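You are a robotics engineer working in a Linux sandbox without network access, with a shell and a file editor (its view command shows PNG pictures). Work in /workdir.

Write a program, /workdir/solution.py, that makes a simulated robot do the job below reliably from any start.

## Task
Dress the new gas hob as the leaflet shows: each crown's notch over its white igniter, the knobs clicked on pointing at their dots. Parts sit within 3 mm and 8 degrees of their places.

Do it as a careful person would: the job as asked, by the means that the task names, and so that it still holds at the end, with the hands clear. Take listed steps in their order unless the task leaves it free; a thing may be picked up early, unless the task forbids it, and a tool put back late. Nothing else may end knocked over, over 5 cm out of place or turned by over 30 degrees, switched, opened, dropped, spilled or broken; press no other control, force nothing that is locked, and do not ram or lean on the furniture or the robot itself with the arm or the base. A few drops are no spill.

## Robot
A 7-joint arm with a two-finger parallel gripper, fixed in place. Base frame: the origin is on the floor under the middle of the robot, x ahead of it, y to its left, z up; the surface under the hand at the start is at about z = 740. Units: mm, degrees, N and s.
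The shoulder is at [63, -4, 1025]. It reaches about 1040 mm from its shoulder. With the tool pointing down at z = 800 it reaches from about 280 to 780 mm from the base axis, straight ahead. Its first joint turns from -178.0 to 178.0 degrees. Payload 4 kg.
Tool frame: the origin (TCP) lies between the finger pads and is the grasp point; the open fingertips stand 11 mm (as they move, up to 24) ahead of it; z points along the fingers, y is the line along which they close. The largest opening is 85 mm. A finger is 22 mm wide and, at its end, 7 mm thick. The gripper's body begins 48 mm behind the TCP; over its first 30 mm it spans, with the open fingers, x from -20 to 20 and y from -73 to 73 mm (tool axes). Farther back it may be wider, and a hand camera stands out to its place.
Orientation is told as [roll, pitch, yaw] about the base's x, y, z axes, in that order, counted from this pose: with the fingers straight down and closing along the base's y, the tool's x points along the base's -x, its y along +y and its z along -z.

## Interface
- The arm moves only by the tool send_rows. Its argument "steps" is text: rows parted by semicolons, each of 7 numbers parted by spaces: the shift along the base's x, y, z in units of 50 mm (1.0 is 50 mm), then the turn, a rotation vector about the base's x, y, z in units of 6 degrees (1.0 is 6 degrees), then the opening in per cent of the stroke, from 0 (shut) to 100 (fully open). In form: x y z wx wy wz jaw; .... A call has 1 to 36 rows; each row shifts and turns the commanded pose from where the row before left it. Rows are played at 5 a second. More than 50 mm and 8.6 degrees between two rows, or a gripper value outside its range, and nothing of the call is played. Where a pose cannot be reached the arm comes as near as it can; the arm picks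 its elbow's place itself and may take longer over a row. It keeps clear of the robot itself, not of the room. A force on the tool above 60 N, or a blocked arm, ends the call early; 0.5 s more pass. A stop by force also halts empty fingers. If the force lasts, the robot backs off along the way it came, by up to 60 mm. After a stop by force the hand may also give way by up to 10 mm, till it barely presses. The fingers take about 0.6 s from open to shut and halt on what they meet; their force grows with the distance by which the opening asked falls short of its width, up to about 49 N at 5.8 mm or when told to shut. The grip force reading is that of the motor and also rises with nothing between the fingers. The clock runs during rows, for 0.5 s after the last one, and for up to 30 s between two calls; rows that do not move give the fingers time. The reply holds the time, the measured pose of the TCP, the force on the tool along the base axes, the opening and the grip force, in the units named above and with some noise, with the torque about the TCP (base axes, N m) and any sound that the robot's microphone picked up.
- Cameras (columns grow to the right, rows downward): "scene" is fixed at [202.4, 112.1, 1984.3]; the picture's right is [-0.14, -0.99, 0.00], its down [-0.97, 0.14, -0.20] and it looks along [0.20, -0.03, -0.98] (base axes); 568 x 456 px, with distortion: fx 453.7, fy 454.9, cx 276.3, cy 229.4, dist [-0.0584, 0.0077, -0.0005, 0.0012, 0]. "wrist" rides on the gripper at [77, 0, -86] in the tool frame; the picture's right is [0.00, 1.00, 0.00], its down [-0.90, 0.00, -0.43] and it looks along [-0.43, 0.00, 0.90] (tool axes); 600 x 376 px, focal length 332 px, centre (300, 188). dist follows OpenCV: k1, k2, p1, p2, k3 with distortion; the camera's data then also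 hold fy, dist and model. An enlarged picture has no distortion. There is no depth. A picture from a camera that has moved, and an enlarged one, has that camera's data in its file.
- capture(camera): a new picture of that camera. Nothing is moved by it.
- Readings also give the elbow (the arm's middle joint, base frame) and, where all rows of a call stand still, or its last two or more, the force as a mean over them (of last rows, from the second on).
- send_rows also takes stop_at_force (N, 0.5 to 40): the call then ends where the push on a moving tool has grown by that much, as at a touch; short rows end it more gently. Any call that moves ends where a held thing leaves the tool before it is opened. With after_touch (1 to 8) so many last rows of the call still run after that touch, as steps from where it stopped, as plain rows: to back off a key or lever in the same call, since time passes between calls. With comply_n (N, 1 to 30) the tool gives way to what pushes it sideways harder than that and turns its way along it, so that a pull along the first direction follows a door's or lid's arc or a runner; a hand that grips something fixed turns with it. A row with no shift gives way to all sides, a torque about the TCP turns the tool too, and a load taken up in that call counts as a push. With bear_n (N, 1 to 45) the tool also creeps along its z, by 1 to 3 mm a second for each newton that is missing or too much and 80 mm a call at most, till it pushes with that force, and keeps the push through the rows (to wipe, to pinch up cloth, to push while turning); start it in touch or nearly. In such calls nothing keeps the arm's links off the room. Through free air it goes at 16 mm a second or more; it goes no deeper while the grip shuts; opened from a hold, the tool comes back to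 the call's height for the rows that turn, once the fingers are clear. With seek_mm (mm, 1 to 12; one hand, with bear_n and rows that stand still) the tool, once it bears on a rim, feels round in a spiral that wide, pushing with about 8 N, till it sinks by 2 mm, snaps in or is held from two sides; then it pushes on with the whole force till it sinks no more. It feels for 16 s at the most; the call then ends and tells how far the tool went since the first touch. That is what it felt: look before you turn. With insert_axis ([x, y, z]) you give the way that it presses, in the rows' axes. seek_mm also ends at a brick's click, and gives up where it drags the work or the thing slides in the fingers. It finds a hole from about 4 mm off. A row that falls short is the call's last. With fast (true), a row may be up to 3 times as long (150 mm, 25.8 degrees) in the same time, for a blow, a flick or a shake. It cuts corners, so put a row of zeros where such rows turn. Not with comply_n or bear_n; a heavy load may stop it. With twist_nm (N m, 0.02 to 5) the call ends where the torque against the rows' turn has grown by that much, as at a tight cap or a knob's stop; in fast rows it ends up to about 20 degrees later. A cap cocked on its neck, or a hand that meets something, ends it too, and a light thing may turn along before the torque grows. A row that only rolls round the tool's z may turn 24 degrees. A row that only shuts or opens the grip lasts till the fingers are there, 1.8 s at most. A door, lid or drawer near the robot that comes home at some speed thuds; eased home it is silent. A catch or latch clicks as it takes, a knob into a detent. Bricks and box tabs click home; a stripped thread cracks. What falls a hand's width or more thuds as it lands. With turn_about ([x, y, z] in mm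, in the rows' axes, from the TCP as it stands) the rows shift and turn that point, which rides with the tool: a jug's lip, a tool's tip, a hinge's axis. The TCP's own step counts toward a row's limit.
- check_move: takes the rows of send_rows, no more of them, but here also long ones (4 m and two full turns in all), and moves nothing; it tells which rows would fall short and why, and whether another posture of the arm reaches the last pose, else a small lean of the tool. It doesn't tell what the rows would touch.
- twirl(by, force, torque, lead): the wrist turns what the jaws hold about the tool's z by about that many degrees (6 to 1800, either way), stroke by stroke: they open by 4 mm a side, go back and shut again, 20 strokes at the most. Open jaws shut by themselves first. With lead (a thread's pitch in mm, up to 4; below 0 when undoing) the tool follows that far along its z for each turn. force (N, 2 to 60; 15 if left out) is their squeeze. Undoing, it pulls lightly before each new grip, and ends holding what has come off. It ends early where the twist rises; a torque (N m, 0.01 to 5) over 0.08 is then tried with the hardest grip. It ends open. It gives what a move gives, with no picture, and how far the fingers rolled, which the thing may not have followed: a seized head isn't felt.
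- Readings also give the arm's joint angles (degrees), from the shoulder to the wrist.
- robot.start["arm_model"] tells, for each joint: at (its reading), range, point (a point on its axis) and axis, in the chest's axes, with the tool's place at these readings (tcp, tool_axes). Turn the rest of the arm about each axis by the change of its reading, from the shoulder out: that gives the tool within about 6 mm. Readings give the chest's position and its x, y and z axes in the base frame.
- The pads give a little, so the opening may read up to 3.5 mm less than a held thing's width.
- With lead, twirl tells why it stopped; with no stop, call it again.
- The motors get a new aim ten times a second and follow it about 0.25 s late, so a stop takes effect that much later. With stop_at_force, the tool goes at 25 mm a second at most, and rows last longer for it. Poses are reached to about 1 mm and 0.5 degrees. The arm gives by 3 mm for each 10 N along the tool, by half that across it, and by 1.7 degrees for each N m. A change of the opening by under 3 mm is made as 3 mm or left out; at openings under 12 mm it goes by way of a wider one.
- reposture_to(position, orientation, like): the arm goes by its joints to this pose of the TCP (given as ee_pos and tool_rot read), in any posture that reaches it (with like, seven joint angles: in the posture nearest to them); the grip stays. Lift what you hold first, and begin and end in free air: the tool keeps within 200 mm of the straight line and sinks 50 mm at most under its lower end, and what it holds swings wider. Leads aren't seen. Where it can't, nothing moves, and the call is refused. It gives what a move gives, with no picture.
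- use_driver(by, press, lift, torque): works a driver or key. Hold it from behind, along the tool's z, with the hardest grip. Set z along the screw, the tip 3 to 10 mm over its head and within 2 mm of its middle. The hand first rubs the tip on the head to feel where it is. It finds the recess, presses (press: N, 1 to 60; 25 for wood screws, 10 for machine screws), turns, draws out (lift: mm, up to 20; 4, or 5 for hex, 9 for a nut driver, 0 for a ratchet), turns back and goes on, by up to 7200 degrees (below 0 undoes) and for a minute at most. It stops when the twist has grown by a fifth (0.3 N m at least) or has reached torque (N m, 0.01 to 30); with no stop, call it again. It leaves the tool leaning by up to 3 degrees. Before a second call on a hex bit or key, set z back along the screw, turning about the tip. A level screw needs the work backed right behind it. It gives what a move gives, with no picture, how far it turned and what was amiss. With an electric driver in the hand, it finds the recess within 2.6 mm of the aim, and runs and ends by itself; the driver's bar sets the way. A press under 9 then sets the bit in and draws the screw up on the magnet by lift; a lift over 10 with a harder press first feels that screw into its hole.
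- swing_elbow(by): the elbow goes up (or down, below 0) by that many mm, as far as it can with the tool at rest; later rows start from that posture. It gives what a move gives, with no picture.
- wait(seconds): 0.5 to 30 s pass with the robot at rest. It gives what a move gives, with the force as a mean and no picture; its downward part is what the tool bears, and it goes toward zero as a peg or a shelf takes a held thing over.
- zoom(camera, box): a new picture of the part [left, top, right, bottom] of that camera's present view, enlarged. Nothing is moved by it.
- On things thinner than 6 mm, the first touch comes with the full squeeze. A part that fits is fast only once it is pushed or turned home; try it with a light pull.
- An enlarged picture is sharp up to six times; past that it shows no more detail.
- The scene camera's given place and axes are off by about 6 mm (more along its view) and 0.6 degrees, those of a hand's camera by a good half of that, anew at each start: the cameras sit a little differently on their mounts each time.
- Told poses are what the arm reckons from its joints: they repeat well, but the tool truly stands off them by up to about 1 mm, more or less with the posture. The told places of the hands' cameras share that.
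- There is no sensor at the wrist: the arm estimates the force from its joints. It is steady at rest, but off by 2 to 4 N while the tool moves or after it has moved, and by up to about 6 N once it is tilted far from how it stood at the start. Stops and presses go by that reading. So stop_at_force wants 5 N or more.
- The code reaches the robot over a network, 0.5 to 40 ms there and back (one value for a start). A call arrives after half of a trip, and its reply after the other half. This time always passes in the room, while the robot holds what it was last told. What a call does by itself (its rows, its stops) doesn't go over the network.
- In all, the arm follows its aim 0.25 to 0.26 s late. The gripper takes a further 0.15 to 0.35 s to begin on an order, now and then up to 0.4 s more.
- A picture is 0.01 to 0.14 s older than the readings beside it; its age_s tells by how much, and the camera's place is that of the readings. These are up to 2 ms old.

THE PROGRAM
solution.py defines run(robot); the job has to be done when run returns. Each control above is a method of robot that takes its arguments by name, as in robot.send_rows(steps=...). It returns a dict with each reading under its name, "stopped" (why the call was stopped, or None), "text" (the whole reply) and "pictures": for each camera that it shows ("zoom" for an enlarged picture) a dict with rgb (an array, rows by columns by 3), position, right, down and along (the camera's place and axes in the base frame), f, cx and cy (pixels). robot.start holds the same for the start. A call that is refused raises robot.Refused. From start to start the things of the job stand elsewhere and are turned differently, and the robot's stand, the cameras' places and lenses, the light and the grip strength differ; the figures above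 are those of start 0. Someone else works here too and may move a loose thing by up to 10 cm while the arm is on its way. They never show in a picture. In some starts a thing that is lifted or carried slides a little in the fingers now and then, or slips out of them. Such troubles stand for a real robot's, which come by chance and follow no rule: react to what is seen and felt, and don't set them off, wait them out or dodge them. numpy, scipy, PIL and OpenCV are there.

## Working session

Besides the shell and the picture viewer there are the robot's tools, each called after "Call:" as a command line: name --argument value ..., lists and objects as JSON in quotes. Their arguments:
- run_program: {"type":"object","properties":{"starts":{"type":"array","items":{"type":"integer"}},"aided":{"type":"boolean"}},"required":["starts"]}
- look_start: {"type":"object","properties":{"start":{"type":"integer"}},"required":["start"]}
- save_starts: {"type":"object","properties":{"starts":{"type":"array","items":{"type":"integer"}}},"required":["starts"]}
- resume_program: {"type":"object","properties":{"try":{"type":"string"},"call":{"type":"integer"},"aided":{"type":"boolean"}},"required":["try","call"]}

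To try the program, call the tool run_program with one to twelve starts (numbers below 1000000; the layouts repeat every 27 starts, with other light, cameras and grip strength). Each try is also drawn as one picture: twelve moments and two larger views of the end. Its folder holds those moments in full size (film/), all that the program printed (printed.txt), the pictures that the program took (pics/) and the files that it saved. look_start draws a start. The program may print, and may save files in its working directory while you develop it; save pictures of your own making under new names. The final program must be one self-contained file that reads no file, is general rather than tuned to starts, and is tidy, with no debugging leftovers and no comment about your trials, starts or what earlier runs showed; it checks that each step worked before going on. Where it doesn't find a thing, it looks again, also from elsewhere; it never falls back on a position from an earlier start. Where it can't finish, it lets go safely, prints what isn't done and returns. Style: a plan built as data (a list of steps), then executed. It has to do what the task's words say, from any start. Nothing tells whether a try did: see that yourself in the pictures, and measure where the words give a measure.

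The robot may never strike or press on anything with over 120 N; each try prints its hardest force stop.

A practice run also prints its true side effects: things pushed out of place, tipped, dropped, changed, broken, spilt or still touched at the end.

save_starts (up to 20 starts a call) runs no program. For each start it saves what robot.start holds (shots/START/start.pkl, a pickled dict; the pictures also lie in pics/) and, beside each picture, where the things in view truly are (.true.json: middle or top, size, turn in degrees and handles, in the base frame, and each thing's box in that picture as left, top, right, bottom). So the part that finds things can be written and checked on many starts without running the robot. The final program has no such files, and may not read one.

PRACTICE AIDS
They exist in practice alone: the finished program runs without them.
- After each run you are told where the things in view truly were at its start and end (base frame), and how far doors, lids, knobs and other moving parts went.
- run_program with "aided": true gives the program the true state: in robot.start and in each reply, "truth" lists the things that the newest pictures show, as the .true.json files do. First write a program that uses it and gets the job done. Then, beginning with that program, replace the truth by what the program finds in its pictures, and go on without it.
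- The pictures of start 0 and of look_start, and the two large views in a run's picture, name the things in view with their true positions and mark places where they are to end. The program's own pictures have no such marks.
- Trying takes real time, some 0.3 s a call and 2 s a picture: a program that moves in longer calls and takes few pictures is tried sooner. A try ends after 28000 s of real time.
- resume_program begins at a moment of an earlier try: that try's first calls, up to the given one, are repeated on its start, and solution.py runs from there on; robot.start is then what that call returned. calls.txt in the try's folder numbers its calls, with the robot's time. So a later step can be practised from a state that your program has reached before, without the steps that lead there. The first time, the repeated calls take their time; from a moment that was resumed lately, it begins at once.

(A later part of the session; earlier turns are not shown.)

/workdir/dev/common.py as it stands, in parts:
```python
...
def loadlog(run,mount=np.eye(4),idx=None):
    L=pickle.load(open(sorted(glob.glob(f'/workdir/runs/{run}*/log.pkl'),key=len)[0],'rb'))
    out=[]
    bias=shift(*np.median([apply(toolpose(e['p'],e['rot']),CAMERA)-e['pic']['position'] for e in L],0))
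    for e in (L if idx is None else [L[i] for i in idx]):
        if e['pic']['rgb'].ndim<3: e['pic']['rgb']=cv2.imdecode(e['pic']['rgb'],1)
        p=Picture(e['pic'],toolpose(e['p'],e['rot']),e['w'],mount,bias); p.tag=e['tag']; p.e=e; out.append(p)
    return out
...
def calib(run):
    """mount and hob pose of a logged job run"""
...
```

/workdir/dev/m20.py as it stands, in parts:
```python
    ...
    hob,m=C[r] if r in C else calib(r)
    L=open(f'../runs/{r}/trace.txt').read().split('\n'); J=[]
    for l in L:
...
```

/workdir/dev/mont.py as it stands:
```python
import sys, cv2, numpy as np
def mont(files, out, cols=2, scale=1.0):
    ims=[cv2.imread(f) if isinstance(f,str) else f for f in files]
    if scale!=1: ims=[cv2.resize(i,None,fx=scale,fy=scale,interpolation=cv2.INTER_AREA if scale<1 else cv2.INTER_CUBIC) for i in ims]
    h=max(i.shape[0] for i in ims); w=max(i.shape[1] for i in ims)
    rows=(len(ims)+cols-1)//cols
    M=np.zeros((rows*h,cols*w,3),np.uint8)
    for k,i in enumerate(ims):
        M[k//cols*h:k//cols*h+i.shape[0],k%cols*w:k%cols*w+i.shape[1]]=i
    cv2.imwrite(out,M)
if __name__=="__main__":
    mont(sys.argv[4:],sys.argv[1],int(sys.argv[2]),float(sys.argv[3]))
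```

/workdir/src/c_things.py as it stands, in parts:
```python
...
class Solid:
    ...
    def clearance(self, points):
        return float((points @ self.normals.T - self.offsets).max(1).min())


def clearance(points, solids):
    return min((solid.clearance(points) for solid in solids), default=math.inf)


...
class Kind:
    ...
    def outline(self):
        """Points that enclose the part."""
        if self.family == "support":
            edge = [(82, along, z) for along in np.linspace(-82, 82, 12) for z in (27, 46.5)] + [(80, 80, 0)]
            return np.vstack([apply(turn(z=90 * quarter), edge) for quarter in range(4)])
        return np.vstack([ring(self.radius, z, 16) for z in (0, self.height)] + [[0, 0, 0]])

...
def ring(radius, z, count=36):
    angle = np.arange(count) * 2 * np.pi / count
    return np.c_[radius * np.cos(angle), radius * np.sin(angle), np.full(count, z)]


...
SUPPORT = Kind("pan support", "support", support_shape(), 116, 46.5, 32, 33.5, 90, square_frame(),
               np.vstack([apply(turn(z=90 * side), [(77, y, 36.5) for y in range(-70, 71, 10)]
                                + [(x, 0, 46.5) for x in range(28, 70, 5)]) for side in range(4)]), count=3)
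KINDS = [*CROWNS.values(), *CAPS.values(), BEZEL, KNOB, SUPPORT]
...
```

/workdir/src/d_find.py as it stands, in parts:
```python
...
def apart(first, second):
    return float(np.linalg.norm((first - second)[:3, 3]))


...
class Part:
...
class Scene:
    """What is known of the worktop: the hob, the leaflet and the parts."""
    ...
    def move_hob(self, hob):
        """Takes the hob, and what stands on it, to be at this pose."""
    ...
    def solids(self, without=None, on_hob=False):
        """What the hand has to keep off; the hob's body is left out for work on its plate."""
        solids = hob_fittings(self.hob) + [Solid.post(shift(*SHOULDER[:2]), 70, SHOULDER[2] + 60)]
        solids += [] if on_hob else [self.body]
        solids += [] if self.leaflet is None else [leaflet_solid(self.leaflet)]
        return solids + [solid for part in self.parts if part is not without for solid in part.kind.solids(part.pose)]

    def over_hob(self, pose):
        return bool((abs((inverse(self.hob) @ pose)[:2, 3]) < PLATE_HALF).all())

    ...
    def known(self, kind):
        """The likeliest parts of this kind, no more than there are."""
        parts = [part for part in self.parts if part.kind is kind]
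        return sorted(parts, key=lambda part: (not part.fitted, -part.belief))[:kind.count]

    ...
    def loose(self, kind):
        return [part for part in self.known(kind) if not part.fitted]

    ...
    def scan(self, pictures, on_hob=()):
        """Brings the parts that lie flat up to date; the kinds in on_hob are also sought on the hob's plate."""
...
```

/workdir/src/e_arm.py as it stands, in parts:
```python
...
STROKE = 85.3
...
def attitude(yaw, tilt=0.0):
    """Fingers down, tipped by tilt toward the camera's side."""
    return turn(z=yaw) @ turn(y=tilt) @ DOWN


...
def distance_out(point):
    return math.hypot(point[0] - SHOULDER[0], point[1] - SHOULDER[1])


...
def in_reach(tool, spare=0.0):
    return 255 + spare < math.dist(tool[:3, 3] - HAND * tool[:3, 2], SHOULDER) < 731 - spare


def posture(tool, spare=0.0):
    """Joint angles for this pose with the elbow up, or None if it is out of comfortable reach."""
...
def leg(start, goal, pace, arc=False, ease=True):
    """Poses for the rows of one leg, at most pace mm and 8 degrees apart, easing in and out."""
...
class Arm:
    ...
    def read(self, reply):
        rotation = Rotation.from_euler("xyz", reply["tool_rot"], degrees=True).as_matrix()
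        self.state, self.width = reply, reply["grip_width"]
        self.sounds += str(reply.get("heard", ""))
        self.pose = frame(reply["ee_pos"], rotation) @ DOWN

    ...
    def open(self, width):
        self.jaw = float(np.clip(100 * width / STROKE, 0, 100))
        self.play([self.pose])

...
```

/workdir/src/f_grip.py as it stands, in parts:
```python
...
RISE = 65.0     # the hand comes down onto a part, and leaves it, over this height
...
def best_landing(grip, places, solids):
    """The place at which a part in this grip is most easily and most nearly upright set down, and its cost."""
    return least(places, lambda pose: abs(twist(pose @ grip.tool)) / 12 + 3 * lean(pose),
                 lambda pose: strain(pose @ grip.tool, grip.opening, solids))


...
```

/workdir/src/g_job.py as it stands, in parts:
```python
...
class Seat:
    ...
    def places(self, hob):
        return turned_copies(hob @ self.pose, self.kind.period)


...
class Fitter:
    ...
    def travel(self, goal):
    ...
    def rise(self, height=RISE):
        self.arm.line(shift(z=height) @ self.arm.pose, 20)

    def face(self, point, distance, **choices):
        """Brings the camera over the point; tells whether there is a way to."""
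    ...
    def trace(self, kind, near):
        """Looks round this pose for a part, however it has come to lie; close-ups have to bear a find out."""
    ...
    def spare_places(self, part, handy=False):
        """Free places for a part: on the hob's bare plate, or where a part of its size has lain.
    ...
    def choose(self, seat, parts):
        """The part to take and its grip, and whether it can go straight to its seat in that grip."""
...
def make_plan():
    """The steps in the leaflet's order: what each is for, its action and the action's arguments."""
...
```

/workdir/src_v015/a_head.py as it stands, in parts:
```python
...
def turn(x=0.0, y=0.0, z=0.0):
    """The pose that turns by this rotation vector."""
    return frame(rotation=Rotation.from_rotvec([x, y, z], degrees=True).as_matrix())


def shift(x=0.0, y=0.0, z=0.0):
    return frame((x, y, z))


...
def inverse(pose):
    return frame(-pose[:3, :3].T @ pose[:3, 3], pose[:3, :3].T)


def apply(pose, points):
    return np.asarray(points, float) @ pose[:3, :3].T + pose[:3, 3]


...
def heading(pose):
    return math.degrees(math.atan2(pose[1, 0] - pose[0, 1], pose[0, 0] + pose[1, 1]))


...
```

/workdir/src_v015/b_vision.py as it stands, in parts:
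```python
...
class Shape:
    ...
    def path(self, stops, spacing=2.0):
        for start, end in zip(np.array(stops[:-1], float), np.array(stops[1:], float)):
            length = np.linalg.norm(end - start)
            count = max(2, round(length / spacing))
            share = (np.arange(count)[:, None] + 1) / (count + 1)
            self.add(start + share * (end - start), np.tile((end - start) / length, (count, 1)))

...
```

Call:
run_program --starts '[6,7]' --aided true

```text
start 6: the program ran to its end; ended at 846 s after 545 calls; force stops 0; side effects: none; picture: runs/019_start6/film.png
truly, at the start (base frame, mm): large burner crown middle [417.0, -435.0, 749.0], turned 141.0 degrees; small burner crown middle [511.0, -380.0, 749.0], turned 53.0 degrees; medium burner crown middle [295.0, -433.0, 749.0], turned 81.0 degrees; large burner cap middle [444.0, -539.0, 747.0], turned -115.0 degrees; small burner cap middle [717.0, -553.0, 747.0], turned -166.0 degrees; medium burner cap middle [617.0, -488.0, 747.0], turned -145.0 degrees; brass knob bezel middle [667.0, 29.0, 744.0], turned -40.0 degrees; brass knob bezel middle [669.0, -93.0, 744.0], turned -3.0 degrees; brass knob bezel middle [634.0, 171.0, 744.0], turned 42.0 degrees; pan support middle [384.0, 370.0, 763.0], turned 93.0 degrees; pan support middle [578.0, 444.0, 763.0], turned 2.0 degrees; pan support middle [821.0, 212.0, 763.0], turned 169.0 degrees; hob knob middle [691.0, -259.0, 752.0], turned -176.0 degrees; hob knob middle [641.0, -367.0, 752.0], turned -157.0 degrees; gas hob middle [440.0, -20.0, 772.0], turned -90.0 degrees; gas hob leaflet middle [848.0, -125.0, 873.0], turned -83.0 degrees
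truly, at the end (base frame, mm): large burner crown middle [487.0, 158.0, 794.0], turned -90.0 degrees; medium burner crown middle [487.0, -199.0, 794.0], turned -90.0 degrees; large burner cap middle [487.0, 158.0, 805.0], turned -25.0 degrees; small burner cap middle [486.0, -20.0, 805.0], turned 164.0 degrees; medium burner cap middle [487.0, -199.0, 805.0], turned -146.0 degrees; brass knob bezel middle [340.0, -105.0, 788.0], turned -115.0 degrees; brass knob bezel middle [341.0, -20.0, 788.0], turned 28.0 degrees; brass knob bezel middle [341.0, 65.0, 788.0], turned 41.0 degrees; pan support middle [486.0, -21.0, 807.0], turned 90.0 degrees; pan support middle [486.0, 158.0, 807.0], turned 0.0 degrees; pan support middle [822.0, 214.0, 763.0], turned 169.0 degrees; hob knob middle [340.0, -20.0, 805.0], turned -90.0 degrees; hob knob middle [340.0, 65.0, 805.0], turned -91.0 degrees; hob knob middle [340.0, -105.0, 805.0], turned -90.0 degrees; gas hob middle [441.0, -20.0, 772.0], turned -90.0 degrees
the small crown wasn't between the fingers; trying again
the pan support slipped out of the fingers; trying again
there is no clear way; trying again
there is no clear way; trying again
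there is no clear way; trying again
there is no clear way; trying again
there is no clear way; trying again
there is no clear way; trying again
there is no clear way; trying again
there is no clear way; trying again
Stopped: a step hasn't worked in 8 attempts. Not done:
- stand a pan support over the medium burner
- check the finished hob

start 7: the program ran to its end; ended at 870 s after 533 calls; force stops 0; side effects: none; picture: runs/019_start7/film.png
truly, at the start (base frame, mm): large burner crown middle [532.0, -305.0, 749.0], turned -156.0 degrees; small burner crown middle [658.0, -293.0, 749.0], turned -102.0 degrees; medium burner crown middle [357.0, -401.0, 749.0], turned -155.0 degrees; large burner cap middle [455.0, -524.0, 747.0], turned -177.0 degrees; small burner cap middle [321.0, -304.0, 747.0], turned 79.0 degrees; medium burner cap middle [548.0, -454.0, 747.0], turned -175.0 degrees; brass knob bezel middle [722.0, 59.0, 744.0], turned 107.0 degrees; brass knob bezel middle [757.0, -21.0, 744.0], turned 44.0 degrees; brass knob bezel middle [707.0, -143.0, 744.0], turned -159.0 degrees; pan support middle [457.0, 557.0, 763.0], turned 86.0 degrees; pan support middle [763.0, 450.0, 763.0], turned -65.0 degrees; pan support middle [796.0, 234.0, 763.0], turned -93.0 degrees; hob knob middle [708.0, -215.0, 752.0], turned -91.0 degrees; hob knob middle [760.0, -396.0, 752.0], turned 93.0 degrees; hob knob middle [692.0, -389.0, 752.0], turned 129.0 degrees; gas hob middle [491.0, 30.0, 772.0], turned -90.0 degrees
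truly, at the end (base frame, mm): large burner crown middle [537.0, 208.0, 794.0], turned -90.0 degrees; medium burner crown middle [536.0, -149.0, 794.0], turned -90.0 degrees; large burner cap middle [537.0, 208.0, 805.0], turned -87.0 degrees; small burner cap middle [537.0, 30.0, 805.0], turned 169.0 degrees; medium burner cap middle [536.0, -149.0, 805.0], turned -175.0 degrees; brass knob bezel middle [391.0, 115.0, 788.0], turned 122.0 degrees; brass knob bezel middle [390.0, -55.0, 788.0], turned -15.0 degrees; brass knob bezel middle [391.0, 30.0, 788.0], turned -129.0 degrees; pan support middle [537.0, 208.0, 807.0], turned 0.0 degrees; pan support middle [767.0, 454.0, 763.0], turned -65.0 degrees; pan support middle [796.0, 234.0, 763.0], turned -93.0 degrees; hob knob middle [390.0, 115.0, 805.0], turned -90.0 degrees; hob knob middle [390.0, -55.0, 805.0], turned -90.0 degrees; hob knob middle [390.0, 30.0, 805.0], turned -89.0 degrees; gas hob middle [491.0, 30.0, 772.0], turned -90.0 degrees
the small crown slipped out of the fingers; trying again
the knob slipped out of the fingers; trying again
there is no clear way; trying again
there is no clear way; trying again
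there is no clear way; trying again
there is no clear way; trying again
there is no clear way; trying again
there is no clear way; trying again
the arm was stopped on its way (it fell short); trying again
there is no clear way; trying again
Stopped: a step hasn't worked in 8 attempts. Not done:
- stand a pan support over the small burner
- stand a pan support over the medium burner
- check the finished hob
```

```bash
cd /workdir; python dev/rep.py 019; for r in 6 7; do echo == $r; grep -n 'choose pan' runs/019_start$r/trace.txt | head -4; done
```

```text
== 019_start6
   # TROUBLE the small crown wasn't between the fingers @call 53
   # traced small crown [460.92, -325.63, 754.94] 49.38 0.49 1.2 @call 73
    376 ] stopped in row 22: the held thing left the tool; the commanded pose is now the measured one {'stopped in row 22': 'the held thing left the tool; the commanded pose is now the measured one'
   # slip [487.25, -21.14, 848.42] @call 376
   # TROUBLE the pan support slipped out of the fingers @call 376
   # traced pan support [476.33, 15.18, 827.56] -79.18 8.14 0.87 @call 392
   # TROUBLE there is no clear way @call 441
   # TROUBLE there is no clear way @call 455
   # TROUBLE there is no clear way @call 469
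   # TROUBLE there is no clear way @call 483
   # TROUBLE there is no clear way @call 497
   # TROUBLE there is no clear way @call 511
   # TROUBLE there is no clear way @call 525
   # TROUBLE there is no clear way @call 539
   placed 14 lowered 14 slides 1 tilts 0 0 0 0 0 32 8 0 0 0 0 0 32P 0 0 8 0 16 16 16 16 16 16 16 16 calls 545
== 019_start7
    54 ] stopped in row 6: the held thing left the tool; the commanded pose is now the measured one {'stopped in row 6': 'the held thing left the tool; the commanded pose is now the measured one'}
   # slip [657.35, -293.72, 790.14] @call 54
   # TROUBLE the small crown slipped out of the fingers @call 54
   # traced small crown [580.63, -300.56, 744.83] -118.75 179.4 1.15 @call 74
   # traced small crown [397.32, -184.52, 797.39] 175.43 0.52 1.17 @call 102
   #    mark 0.47 @call 142
    324 ] stopped in row 5: the held thing left the tool; the commanded pose is now the measured one {'stopped in row 5': 'the held thing left the tool; the commanded pose is now the measured one'}
   # slip [692.0, -380.76, 847.6] @call 324
   # TROUBLE the knob slipped out of the fingers @call 324
   # traced knob [692.38, -387.22, 752.96] 136.8 1.98 1.18 @call 343
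   # TROUBLE there is no clear way @call 441
   # TROUBLE there is no clear way @call 455
   # TROUBLE there is no clear way @call 469
   # TROUBLE there is no clear way @call 483
   # TROUBLE there is no clear way @call 497
   # TROUBLE there is no clear way @call 511
   # TROUBLE the arm was stopped on its way (it fell short) @call 513
   # TROUBLE there is no clear way @call 527
   placed 13 lowered 13 slides 0 tilts 0 0 64P 0 0 0 0 0 0 0 8 0 8 8 16P 0 0 16 16 16 16 16 16 16 calls 533
== 6
568:   # choose pan support [579.03, 443.37, 740.3] 1.55 180 0 True 32.27
571:   # choose pan support [579.01, 443.55, 740.3] 1.58 180 0 True 32.27
605:   # choose pan support [385.85, 370.05, 740.3] 3.07 -90 8 True 27.77
608:   # choose pan support [385.19, 370.28, 740.3] 3.15 -90 8 True 27.77
== 7
661:   # choose pan support [457.19, 556.52, 739.99] 85.73 180 0 True 31.78
664:   # choose pan support [457.23, 556.93, 739.99] 85.78 180 0 True 31.78
698:   # choose pan support [762.82, 449.85, 739.99] 25.32 180 16 True 21.39
701:   # choose pan support [763.3, 449.82, 739.99] 25.35 180 16 True 21.39
```

View /workdir/runs/019_start6/film.png

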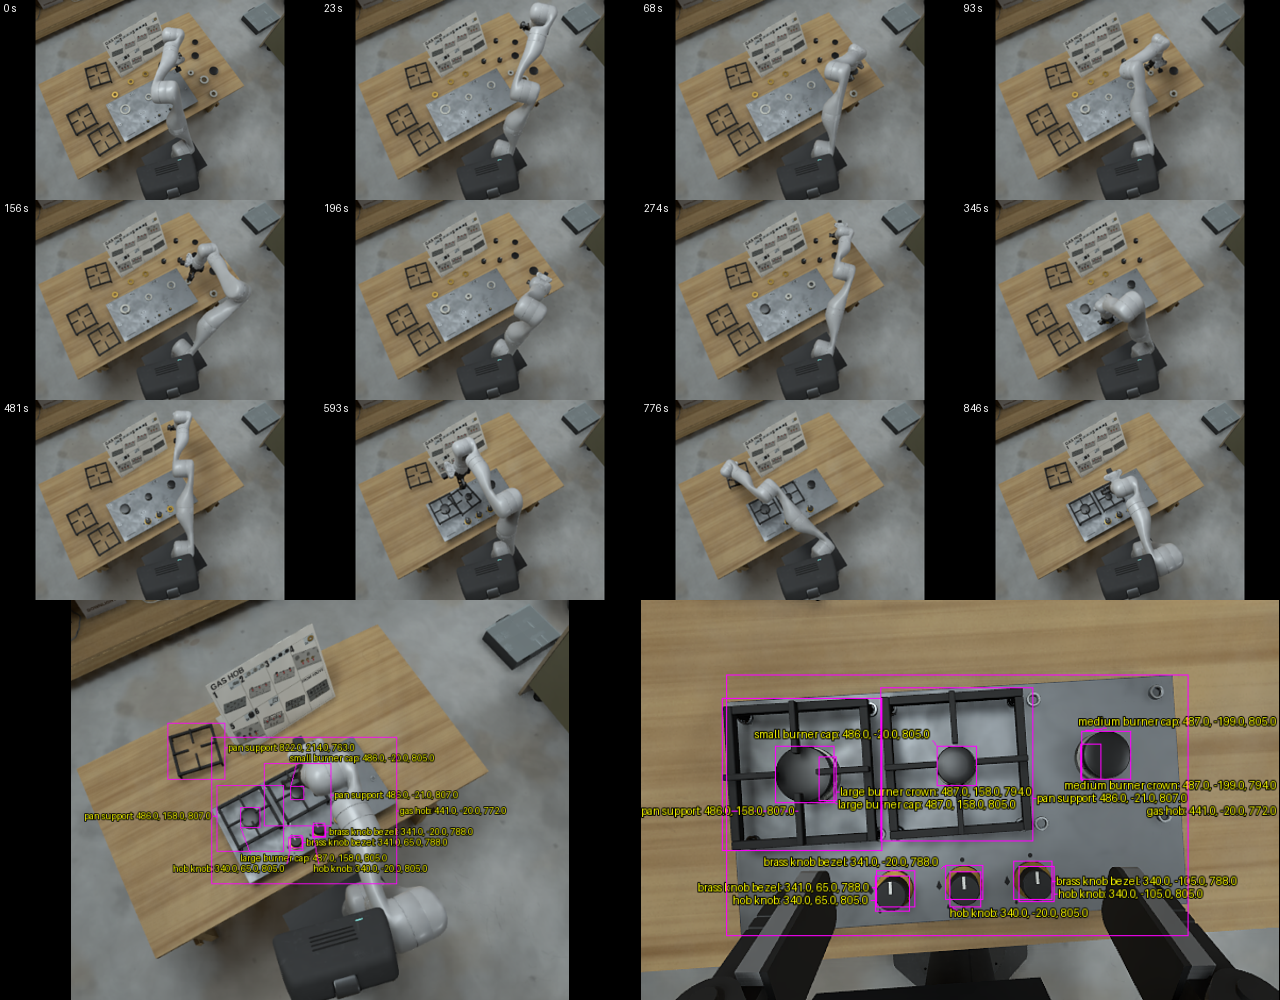

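```bash
cd /workdir; awk '/^42[6-9] |^43[0-9] |^44[0-9] /{f=1} f{print; n++} n>42{exit}' runs/019_start6/trace.txt | cut -c1-210; echo; sed -n 696,730p runs/019_start7/trace.txt | cut -c1-210; grep -n -B6 -A3 'fell short' runs/019_start7/trace.txt | cut -c1-260; grep -A4 -B8 "wasn't between" runs/019_start6/trace.txt | cut -c1-200
```

```text
426 670.2 send 6 {'stop_at_force': 12} [448.6, -21.6, 842.2] [-0.2, 8.7, -179.8] F [-0.2, 1.1, -5.3] w 6.8 q [-17, 25, -16, 122, 15, 26, -11] stopped in row 6: the force on the tool changed by as much as was as
427 capture 196
428 zoom 197
   #    hold [[-0.27, -0.02, -0.18], [-0.13, 0.41, 0.06]] 0.83
   #    hob_in [-0.0, -0.16, -0.01, 0.0] 0.38 18
   # lowered 0.62 0.07 0.19 0.35 [-0.2, 1.1, -5.3] 
429 671.4 send 1  [448.8, -21.1, 842.0] [-0.1, 8.7, -179.8] F [-0.2, 1.3, -0.5] w 19.5 q [-16, 25, -16, 122, 15, 26, -11]  {'mean force': [-0.33, 1.4, -1.59]}
430 673.2 send 7  [448.4, -20.7, 906.7] [-0.2, 8.7, -179.9] F [0.5, 0.7, -1.2] w 19.5 q [-20, 17, -21, 117, 9, 38, -6]  
431 capture 198
432 zoom 199
   #    hob_in [-0.38, 0.14, -0.04, 0.02] 0.43 342
   # PLACED pan support 0.67 -0.01 0.2 0.3 0.89 
   # choose pan support [821.89, 211.27, 740.3] 79.1 90 16 True 33.66
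433 676.7 send 13  [792.5, 202.7, 929.9] [0.0, 24.7, -164.8] F [1.6, 0.9, -1.3] w 85.2 q [8, 52, -19, 53, 20, 52, -10]  
434 capture 200
   # choose pan support [821.41, 211.13, 740.3] 79.16 90 16 True 33.65
435 678.9 send 7  [781.0, 217.8, 861.6] [0.3, 15.9, 169.3] F [0.2, 1.9, -1.7] w 26.5 q [18, 62, -8, 39, 17, 66, -37]  
436 capture 201
437 zoom 202
   # pick sight [821.7, 211.3, 740.63] 79.18 0.93
438 680.5 send 5  [781.8, 218.9, 827.4] [-0.4, 15.6, 169.1] F [-0.1, 1.2, -0.5] w 26.5 q [17, 64, -8, 42, 17, 62, -37]  
439 682.6 send 8 {'stop_at_force': 8} [781.9, 218.9, 797.1] [-0.1, 16.1, 169.2] F [-0.4, 1.4, -2.0] w 26.5 q [18, 66, -7, 44, 18, 58, -38]  
440 683.9 send 1  [781.6, 219.1, 796.7] [0.4, 15.9, 169.3] F [-0.3, 2.1, -2.5] w 6.8 q [18, 66, -7, 43, 18, 59, -38]  {'mean force': [-0.26, 1.85, -2.32]}
   # gripped 6.8 [[0.21, -0.17, 0.52], [0.36, -0.17, -0.01]]
441 685.6 send 6  [781.8, 218.9, 846.3] [0.2, 15.7, 169.3] F [0.9, 2.7, -7.3] w 6.8 q [18, 63, -8, 40, 17, 64, -37]  
   # TROUBLE there is no clear way
442 687.7 send 6  [781.5, 218.6, 885.9] [0.3, 15.9, 169.4] F [0.5, 1.4, -6.6] w 6.8 q [18, 62, -8, 36, 16, 69, -36]  
   # aside ([822.0, 211.0, 741.0], 0, 16)
443 690.2 send 6  [781.8, 220.5, 819.5] [0.3, 15.9, 169.4] F [1.7, 0.1, -7.7] w 6.8 q [18, 65, -7, 42, 17, 61, -38]  
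444 692.6 send 10 {'stop_at_force': 8} [782.7, 220.1, 796.4] [0.2, 16.3, 169.4] F [0.5, 1.5, -4.9] w 6.8 q [18, 66, -6, 43, 17, 58, -38] stopped in row 9: the force on the tool changed by as much as was asked; 
445 694.4 send 1  [782.1, 220.3, 795.3] [0.3, 16.2, 169.4] F [-0.2, 1.6, -1.5] w 19.5 q [18, 66, -6, 44, 17, 58, -38]  {'mean force': [-0.15, 1.74, -1.97]}
446 696.3 send 7  [781.7, 220.2, 860.9] [0.2, 16.2, 169.4] F [0.3, -0.2, -1.9] w 19.5 q [18, 62, -6, 39, 16, 65, -36]  
   # choose pan support [821.7, 211.3, 740.63] 79.18 90 16 True 33.65
447 698.3 send 7  [792.4, 202.7, 929.5] [0.1, 25.1, -164.8] F [-0.2, 1.0, -1.5] w 85.2 q [9, 52, -16, 54, 17, 51, -9]  
448 capture 203
   # choose pan support [822.92, 212.71, 740.3] 79.26 90 16 True 33.65
449 700.5 send 7  [782.5, 220.0, 861.9] [0.2, 15.8, 169.3] F [-0.6, 1.5, -1.5] w 26.5 q [19, 63, -6, 38, 15, 66, -36]  
450 capture 204
451 zoom 205
   # pick sight [823.0, 212.84, 740.88] 79.28 0.93
452 702.1 send 5  [782.4, 219.7, 826.8] [0.2, 15.8, 169.3] F [1.0, 0.9, -0.8] w 26.5 q [19, 64, -5, 41, 15, 62, -37]  
453 704.2 send 8 {'stop_at_force': 8} [783.6, 220.6, 797.8] [-0.3, 16.0, 169.2] F [0.4, 1.2, 0.4] w 26.5 q [18, 66, -5, 43, 15, 58, -37]  
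454 705.3 send 1  [783.6, 220.3, 798.0] [-0.2, 16.0, 169.1] F [-0.1, 0.7, 0.9] w 6.8 q [18, 66, -5, 43, 15, 58, -37]  {'mean force': [0.24, 1.15, 0.22]}

   #    hob_in [0.98, 0.22, -0.0, -0.05] 0.47 297
   # PLACED pan support 0.53 0.02 0.09 0.17 0.89 
   # choose pan support [762.82, 449.85, 739.99] 25.32 180 16 True 21.39
433 712.2 send 11  [736.7, 432.8, 928.7] [0.1, 25.1, -147.3] F [0.5, 0.9, 0.0] w 84.8 q [35, 59, 9, 38, -9, 59, 4]  
434 capture 193
   # choose pan support [763.3, 449.82, 739.99] 25.35 180 16 True 21.39
435 714.0 send 5  [726.2, 433.1, 862.7] [0.1, 16.3, -154.4] F [0.2, 0.3, -0.4] w 27.1 q [36, 69, 12, 23, -9, 72, -6]  
436 capture 194
437 zoom 195
   # pick sight [763.36, 449.72, 740.35] 25.33 0.89
438 715.6 send 5  [728.0, 431.7, 825.4] [0.1, 16.3, -154.4] F [0.1, 0.3, 0.2] w 27.1 q [36, 71, 11, 27, -9, 67, -6]  
439 717.8 send 8 {'stop_at_force': 8} [725.2, 432.5, 796.7] [0.0, 15.9, -155.0] F [0.3, 1.0, 0.0] w 27.1 q [36, 72, 11, 28, -9, 64, -6]  
440 718.9 send 1  [726.8, 432.8, 797.3] [0.0, 15.9, -155.0] F [0.7, 0.3, 0.1] w 6.9 q [36, 72, 11, 28, -9, 64, -6]  {'mean force': [0.19, 0.52, -0.36]}
   # gripped 6.9 [[-0.15, -0.46, -0.36], [0.04, -0.09, 0.33]]
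441 720.8 send 6  [725.4, 432.3, 845.8] [0.0, 15.4, -155.0] F [0.6, 0.8, -6.1] w 6.9 q [36, 71, 11, 22, -9, 72, -7]  
   # TROUBLE there is no clear way
442 723.0 send 6  [725.3, 431.6, 886.5] [0.1, 15.6, -155.0] F [0.8, 1.4, -6.1] w 6.9 q [35, 70, 11, 16, -8, 78, -7]  
   # aside ([763.0, 450.0, 740.0], 0, 16)
443 725.5 send 6  [727.2, 433.5, 818.8] [0.0, 15.9, -154.9] F [0.5, 1.1, -6.2] w 6.9 q [36, 72, 11, 26, -8, 67, -7]  
444 727.8 send 10 {'stop_at_force': 8} [727.5, 433.2, 797.2] [0.0, 16.1, -154.9] F [0.1, -0.4, -4.3] w 6.9 q [36, 72, 10, 28, -8, 64, -6] stopped in row 9: the force on the tool changed by as much as was asked;
445 729.7 send 1  [726.9, 433.4, 798.3] [0.0, 16.1, -154.9] F [0.4, 0.6, -0.5] w 19.5 q [36, 72, 10, 28, -8, 64, -6]  {'mean force': [0.3, 0.25, -0.47]}
446 731.6 send 7  [727.8, 433.8, 862.4] [0.0, 16.1, -154.9] F [0.4, 0.9, -0.9] w 19.5 q [36, 70, 10, 21, -8, 73, -7]  
   # choose pan support [763.36, 449.72, 740.35] 25.33 180 16 True 21.39
447 733.3 send 5  [736.4, 432.9, 930.6] [-0.2, 24.9, -147.6] F [-0.4, 0.4, -0.5] w 85.1 q [35, 59, 8, 37, -8, 59, 3]  
448 capture 196
   # choose pan support [764.89, 451.89, 739.99] 25.15 180 16 True 21.41
449 735.1 send 5  [728.9, 434.5, 861.1] [0.5, 16.2, -154.5] F [1.4, 0.7, 0.4] w 26.7 q [36, 71, 10, 19, -7, 74, -7]  
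450 capture 197
451 zoom 198
   # pick sight [765.12, 451.68, 739.87] 25.11 0.9
452 736.7 send 5  [728.8, 434.6, 826.0] [0.0, 16.2, -154.7] F [0.0, 1.0, 0.4] w 26.7 q [36, 72, 10, 25, -8, 68, -7]  
453 738.9 send 8 {'stop_at_force': 8} [727.8, 435.1, 796.4] [-0.1, 15.9, -155.0] F [-0.2, 0.7, -0.1] w 26.7 q [36, 73, 10, 26, -8, 65, -7]  
454 740.0 send 1  [728.0, 434.0, 796.6] [-0.1, 15.9, -155.0] F [0.4, 0.8, -0.1] w 6.9 q [36, 73, 10, 27, -8, 65, -7]  {'mean force': [0.31, 0.9, -0.04]}
   # gripped 6.9 [[0.33, 0.44, -0.14], [-0.04, -0.13, 0.08]]
455 742.5 send 6  [727.9, 434.7, 846.3] [-0.1, 15.8, -155.0] F [0.5, 1.5, -6.3] w 6.9 q [35, 71, 10, 21, -7, 72, -7]  
809-   # gripped 6.9 [[0.2, 0.68, 1.19], [0.04, -0.09, 0.03]]
810-511 829.4 send 6  [728.7, 435.4, 845.1] [-0.1, 15.5, -154.4] F [-0.7, 0.9, -6.5] w 6.9 q [35, 72, 6, 19, -4, 73, -7]  
811-   # TROUBLE there is no clear way
812-512 831.5 send 6  [728.2, 434.8, 885.2] [0.0, 15.6, -154.4] F [0.7, -0.4, -5.6] w 6.9 q [34, 73, 6, 11, -4, 81, -8]  
813-   # aside ([764.0, 451.0, 740.0], 0, 16)
814-513 833.3 send 6  [725.9, 431.5, 808.0] [0.1, 15.5, -154.3] F [0.6, 1.4, -6.1] w 6.9 q [35, 72, 5, 26, -3, 66, -7]  
815:   # TROUBLE the arm was stopped on its way (it fell short)
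816-514 835.9 send 6  [727.8, 432.6, 860.4] [0.0, 16.1, -154.3] F [-0.3, 0.0, -5.1] w 6.9 q [35, 70, 5, 22, -3, 72, -7]  
817-   # aside ([764.0, 451.0, 740.0], 0, 16)
818-515 838.3 send 5  [727.0, 433.4, 814.4] [0.0, 16.1, -154.3] F [0.2, 0.6, -5.2] w 6.9 q [35, 72, 5, 27, -3, 66, -7]  
49 zoom 20
   #    mark 0.95
   # pick sight [510.63, -380.77, 740.35] 53.62 0.83
50 94.6 send 5  [510.3, -380.8, 796.8] [0.0, 0.1, -6.5] F [0.4, 1.4, -0.7] w 57.2 q [-18, 58, 46, 74, -42, 65, -119]  
51 96.5 send 7 {'stop_at_force': 8} [510.7, -381.1, 773.5] [0.0, 0.1, -6.5] F [0.4, 1.5, -0.3] w 57.2 q [-19, 60, 45, 74, -44, 63, -118]  
52 98.0 send 1  [510.6, -381.2, 773.5] [0.0, 0.1, -6.5] F [0.6, 1.5, -0.5] w 0.0 q [-19, 60, 45, 74, -44, 63, -118]  {'mean force': [0.5, 1.62, -0.38]}
   # gripped 0.0 [[0.03, 0.43, -0.73], [-0.01, -0.1, 0.12]]
53 99.3 send 1  [510.7, -381.2, 773.5] [0.0, 0.1, -6.5] F [0.5, 1.5, -0.3] w 56.8 q [-19, 60, 45, 74, -44, 63, -118]  {'mean force': [0.5, 1.63, -0.38]}
   # TROUBLE the small crown wasn't between the fingers
54 101.0 send 6  [510.7, -380.9, 814.0] [0.0, 0.1, -6.5] F [0.5, 0.2, -2.8] w 56.8 q [-18, 57, 47, 73, -41, 67, -119]  
55 103.8 send 11  [496.0, -400.7, 949.9] [0.1, 9.9, 55.0] F [-1.1, 0.8, -2.3] w 85.2 q [-18, 46, 42, 63, -20, 77, -71]  
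56 106.4 repo 1  [496.0, -400.7, 949.8] [0.2, 9.6, 54.9] F [-0.9, 0.6, -1.7] w 85.2 q [-38, 43, -1, 62, 10, 75, -90]  
57 capture 21
```

```bash
cd /workdir; ls shots; ls shots/3 shots/3/pics; python - <<'E'
import json,glob
for s in range(14):
    T=[]
    for f in glob.glob(f'shots/{s}/**/*.true.json',recursive=True):
        d=json.load(open(f)); T+= d if isinstance(d,list) else d.get('things',d)
    if s==3: print(T[0]); print([t for t in T if 'leaflet' in t['name']][0])
    print(s,len({(t['name'],tuple(t.get('centre',t.get('middle')))) for t in T}),[ (t['centre'],t['yaw']) for t in T if t['name']=='gas hob'][:1],[ (t['centre'],t['yaw']) for t in T if 'leaflet' in t['name']][:1])
E
grep -n 'def \|^class' dev/m13.py dev/m16.py; cat dev/m16.py
```

```text
0
1
10
11
12
13
2
3
4
5
6
7
8
9
shots/3:
pics
start.pkl

shots/3/pics:
000_scene.json
000_scene.png
000_scene.true.json
000_wrist.json
000_wrist.png
000_wrist.true.json
0 16 [([441.0, 80.0, 772.0], -90.0)] []
1 16 [([326.0, 368.0, 772.0], -45.0)] []
2 16 [([440.0, -20.0, 772.0], -90.0)] []
{'name': 'large burner crown', 'centre': [362.0, -351.0, 749.0], 'size': [64.0, 64.0, 19.0], 'yaw': -94.0, 'tilt': 0, 'foot_top_z': [740.0, 759.0]}
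dev/m13.py:14:    def spy(pics,kind,pose):
from common import *
import time
C=pickle.load(open('calc.pkl','rb')); r='015_start5'; hob,m=C[r]
P=loadlog(r,m,idx=range(1,7)); S=Scene(hob,P[:3]); S.scan(P[:3])
F=Fitter.__new__(Fitter); F.scene=S; F.vacated=[]; F.hob_moved=False
for q in list(S.parts):
    kind=q.kind
    if kind is SUPPORT: continue
    old=q.pose; q.pose=shift(z=kind.height-2*kind.waist)@q.pose@kind.tipped(180); t=time.time()
    g,c=best_grip(S,q,righting_grips(q,S.level_under(q.pose)))
    if g is None: print(kind.name,'no grip'); q.pose=old; continue
    t1=time.time()-t
    leans = (0, 15, 30, 90, 180) if kind is KNOB else (30, 40, 48, 54, 60, 66, 72, 180)
    L,c2=best_landing(g,leaning_copies(g,F.spare_places(q,True),leans),S.solids(q,True)+S.ground)
    print(kind.name,round(distance_out(q.pose[:3,3])),'pick tilt',round(lean(q.pose@g.tool@DOWN)),'twist',round(twist(q.pose@g.tool)),'lean',round(lean(L)),'hand',round(lean(L@g.tool@DOWN)),round(twist(L@g.tool)),apply(inverse(hob),L[:3,3]).round(),round(t1,1),round(time.time()-t,1))
    q.pose=oldTraceback (most recent call last):
  File "<stdin>", line 6, in <module>
IndexError: list index out of range
```

```bash
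cd /workdir/dev; cat m13.py; python - <<'E'
import pickle; print(list(pickle.load(open('calc.pkl','rb'))))
E
nproc; free -g | head -2
```

```text
from common import *
import os,re
NAME={'large burner crown':'large crown','small burner crown':'small crown','medium burner crown':'medium crown','large burner cap':'large cap','small burner cap':'small cap','medium burner cap':'medium cap','brass knob bezel':'bezel','hob knob':'knob','pan support':'pan support'}
C=pickle.load(open('calc.pkl','rb')) if os.path.exists('calc.pkl') else {}
for d in sorted(glob.glob('/workdir/runs/0*')):
    r=d.split('/')[-1]
    if not any(r.startswith(a) for a in sys.argv[1:]): continue
    tr=open(d+'/trace.txt').read().split('\n')
    i=[k for k,l in enumerate(tr) if l.startswith('   # hob [')][0]; n=sum(' capture ' in l for l in tr[:i])
    if r not in C: C[r]=calib(r); pickle.dump(C,open('calc.pkl','wb'))
    hob,m=C[r]; P=loadlog(r,m,idx=range(n-6,n-3)); S=Scene(hob,P)
    T=[t for p in P for t in (p.e['truth'] or [])]
    found=[]; ex=S.examine
    def spy(pics,kind,pose):
        q=ex(pics,kind,pose)
        if q: 
            pp=[p for p in pics if p.sees(kind,q.pose)>.45]
            around=np.hstack([tones(p,apply(q.pose,ring(min(kind.radius+12,60),0)))[1] for p in pp])
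            found.append((q,(around>S.tone[1]-.2).sum()/max(1,np.isfinite(around).sum())))
        return q
    S.examine=spy; S.scan(P)
    good=[];bad=[]
    for q,w in found:
        ok=any(np.hypot(*(q.pose[:2,3]-t['centre'][:2]))<12 and NAME.get(t['name'])==q.kind.name for t in T)
        if ok and q in S.parts: good.append((round(q.belief,2),round(w,2),q.kind.name))
        elif not ok: bad.append((q.kind.name,q.pose[:2,3].round(),round(q.belief,2),round(w,2),'KEPT'*(q in S.parts)))
    print(r,len(good),'weakest',sorted(good)[:2],'least warm',sorted(good,key=lambda g:g[1])[:2],'\n    bad',bad)
['013_start0', '014_start8', '015_start1', '015_start2', '015_start3', '015_start4', '015_start5', '015_start6']
2
               total        used        free      shared  buff/cache   available
Mem:               3           0           3           0           0           3
```

```bash
cd /workdir/dev; cat > scenes.py <<'E'
from common import *
import os
out=pickle.load(open('scenes.pkl','rb')) if os.path.exists('scenes.pkl') else {}
for r in sys.argv[1:]:
    tr=open(f'../runs/{r}/trace.txt').read().split('\n')
    i=[k for k,l in enumerate(tr) if l.startswith('   # hob [')][0]; n=sum(' capture ' in l for l in tr[:i])
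    hob,m=calib(r); P=loadlog(r,m,idx=range(n-6,n-3)); S=Scene(hob,P); S.scan(P)
    out[int(r.split('start')[1])]=(hob,S.leaflet,[(KINDS.index(p.kind),p.pose) for k in KINDS for p in S.known(k)])
    print(r,hob[:3,3],heading(hob),S.leaflet[:3,3],len(out[int(r.split('start')[1])][2]))
pickle.dump(out,open('scenes.pkl','wb'))
E
cat > dry.py <<'E'
from common import *
import time
note=lambda *a:None
class FakeArm:
    def __init__(s): s.pose=shift(366,277,1120)@attitude(200); s.width=85; s.jaw=100; s.short=[]; s.rows=0; s.awk=0
    def play(s,poses,**o):
        s.rows+=len(poses)
        if not all(in_reach(p,-4) for p in poses): s.short.append(poses[-1][:3,3].round())
        s.awk+=any(posture(p) is None for p in poses)
        s.pose=poses[-1]
    def line(s,g,pace=30): return s.play(leg(s.pose,g,pace)+[g])
    def square_up(s): pass
def scene(seed,layout,D):
    rng=np.random.default_rng(seed); hob,leaf,parts=D[layout]
    T=shift(*rng.uniform(-25,25,2))@turn(z=rng.uniform(-3,3)) if seed else np.eye(4)
    S=Scene.__new__(Scene); S.hob=T@hob; S.parts=[]; S.move_hob(T@hob); S.leaflet=T@leaf
    S.parts=[Part(KINDS[k],T@p@turn(z=rng.uniform(0,360)*(seed>0 and KINDS[k] is not SUPPORT))) for k,p in parts]
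    for p in S.parts if seed else []:
        if rng.random()<.35:
            for _ in range(20):
                q=shift(*(rng.uniform(30,100)*ring(1,0)[rng.integers(36)]))@p.pose@turn(z=rng.uniform(-30,30))
                if clearance(apply(q,p.kind.outline()),S.solids(p))>8 and distance_out(q[:3,3])<distance_out(p.pose[:3,3])+40 and not S.over_hob(q) and all(apart(q,o.pose)>80 for o in S.parts if o is not p and SUPPORT in (o.kind,p.kind)): p.pose=q; break
    return S
def dry(seed,layout,D):
    F=Fitter.__new__(Fitter); F.arm=A=FakeArm(); F.scene=S=scene(seed,layout,D); F.held=None; F.vacated=[]; F.hob_moved=False; F.mislaid=[]; F.last_seen={}
    F.check_hold=lambda:None; log=[]
    for _,_,args in make_plan()[1:-1]:
        seat=args[0]
        if not S.loose(seat.kind): continue
        try:
            for _ in range(4):
                part,grip,direct=F.choose(seat,S.loose(seat.kind)); stage='face'
                if not F.face(part.pose[:3,3],300): log.append('noview')
                A.width=grip.opening; A.jaw=100*grip.opening/STROKE; stage='to'
                F.travel(shift(z=RISE)@part.pose@grip.tool); A.line(part.pose@grip.tool); A.width=part.kind.width; A.jaw=0
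                F.held,F.grip,F.hold=part,grip,inverse(grip.tool); F.vacated.append((part.kind.radius,part.pose)); F.rise(50); stage='carry'
                land,_=best_landing(grip,seat.places(S.hob) if direct else F.spare_places(part,True),S.solids(part,on_hob=True))
                F.travel(shift(z=22+seat.mouth*direct)@land@grip.tool); A.line(land@grip.tool); part.pose=land; F.held=None; A.width+=13; F.rise()
                if direct: break
                log.append('P')
            part.fitted=True
        except Trouble as t:
            p=S.loose(seat.kind)[0]; p=F.held or p
            log.append(f'{seat.kind.name}: {t} [{stage}] {apply(inverse(S.hob),p.pose[:3,3]).round()} out {distance_out(p.pose[:3,3]):.0f}'); F.held=None; p.pose=S.hob@seat.pose; p.fitted=True; A.pose=shift(450,0,1050)@attitude(180)
    return log,A
if __name__=='__main__':
    D=pickle.load(open('scenes.pkl','rb'))
    for seed in range(int(sys.argv[1]),int(sys.argv[2])):
        for layout in ([int(a) for a in sys.argv[3:]] or sorted(D)):
            t=time.time(); log,A=dry(seed,layout,D); print(seed,layout,log,A.short or '','rows',A.rows,'awk',A.awk,round(time.time()-t),flush=True)
E
python scenes.py 013_start0 014_start8 015_start1 015_start2 015_start3 015_start4 015_start5 019_start6 019_start7 011_start9 011_start10 011_start12; export OMP_NUM_THREADS=1; python dry.py 0 1
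```

```text
013_start0 [439.09  79.56 783.59] -89.9749652250769 [754.13 -67.32 739.47] 15
014_start8 [490.52  28.8  784.98] -90.04420462237104 [ 795.39 -181.46  741.36] 15
015_start1 [325.23 367.96 784.16] -44.93727537551997 [690.03 456.05 740.4 ] 15
015_start2 [439.86 -20.28 783.8 ] -90.01593494031091 [ 729.83 -160.35  739.82] 15
015_start3 [440.36 -19.91 784.08] -90.00289468328387 [ 760.38 -208.92  740.21] 15
015_start4 [ 367.63 -254.42  784.06] -135.02627236882265 [ 432.53 -656.1   740.14] 15
015_start5 [440.79  30.07 783.84] -90.05924322150715 [ 765.57 -208.27  740.03] 15
019_start6 [440.86 -20.63 784.3 ] -90.10682407950898 [ 755.68 -133.23  740.58] 15
019_start7 [489.66  29.82 783.98] -89.99324668338922 [ 814.67 -201.16  739.95] 15Traceback (most recent call last):
  File "/workdir/dev/scenes.py", line 6, in <module>
    i=[k for k,l in enumerate(tr) if l.startswith('   # hob [')][0]; n=sum(' capture ' in l for l in tr[:i])
      ~~~~~~~~~~~~~~~~~~~~~~~~~~~~~~~~~~~~~~~~~~~~~~~~~~~~~~~~~~^^^
IndexError: list index out of range
Traceback (most recent call last):
  File "/workdir/dev/dry.py", line 47, in <module>
    D=pickle.load(open('scenes.pkl','rb'))
                  ~~~~^^^^^^^^^^^^^^^^^^^
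FileNotFoundError: [Errno 2] No such file or directory: 'scenes.pkl'
```

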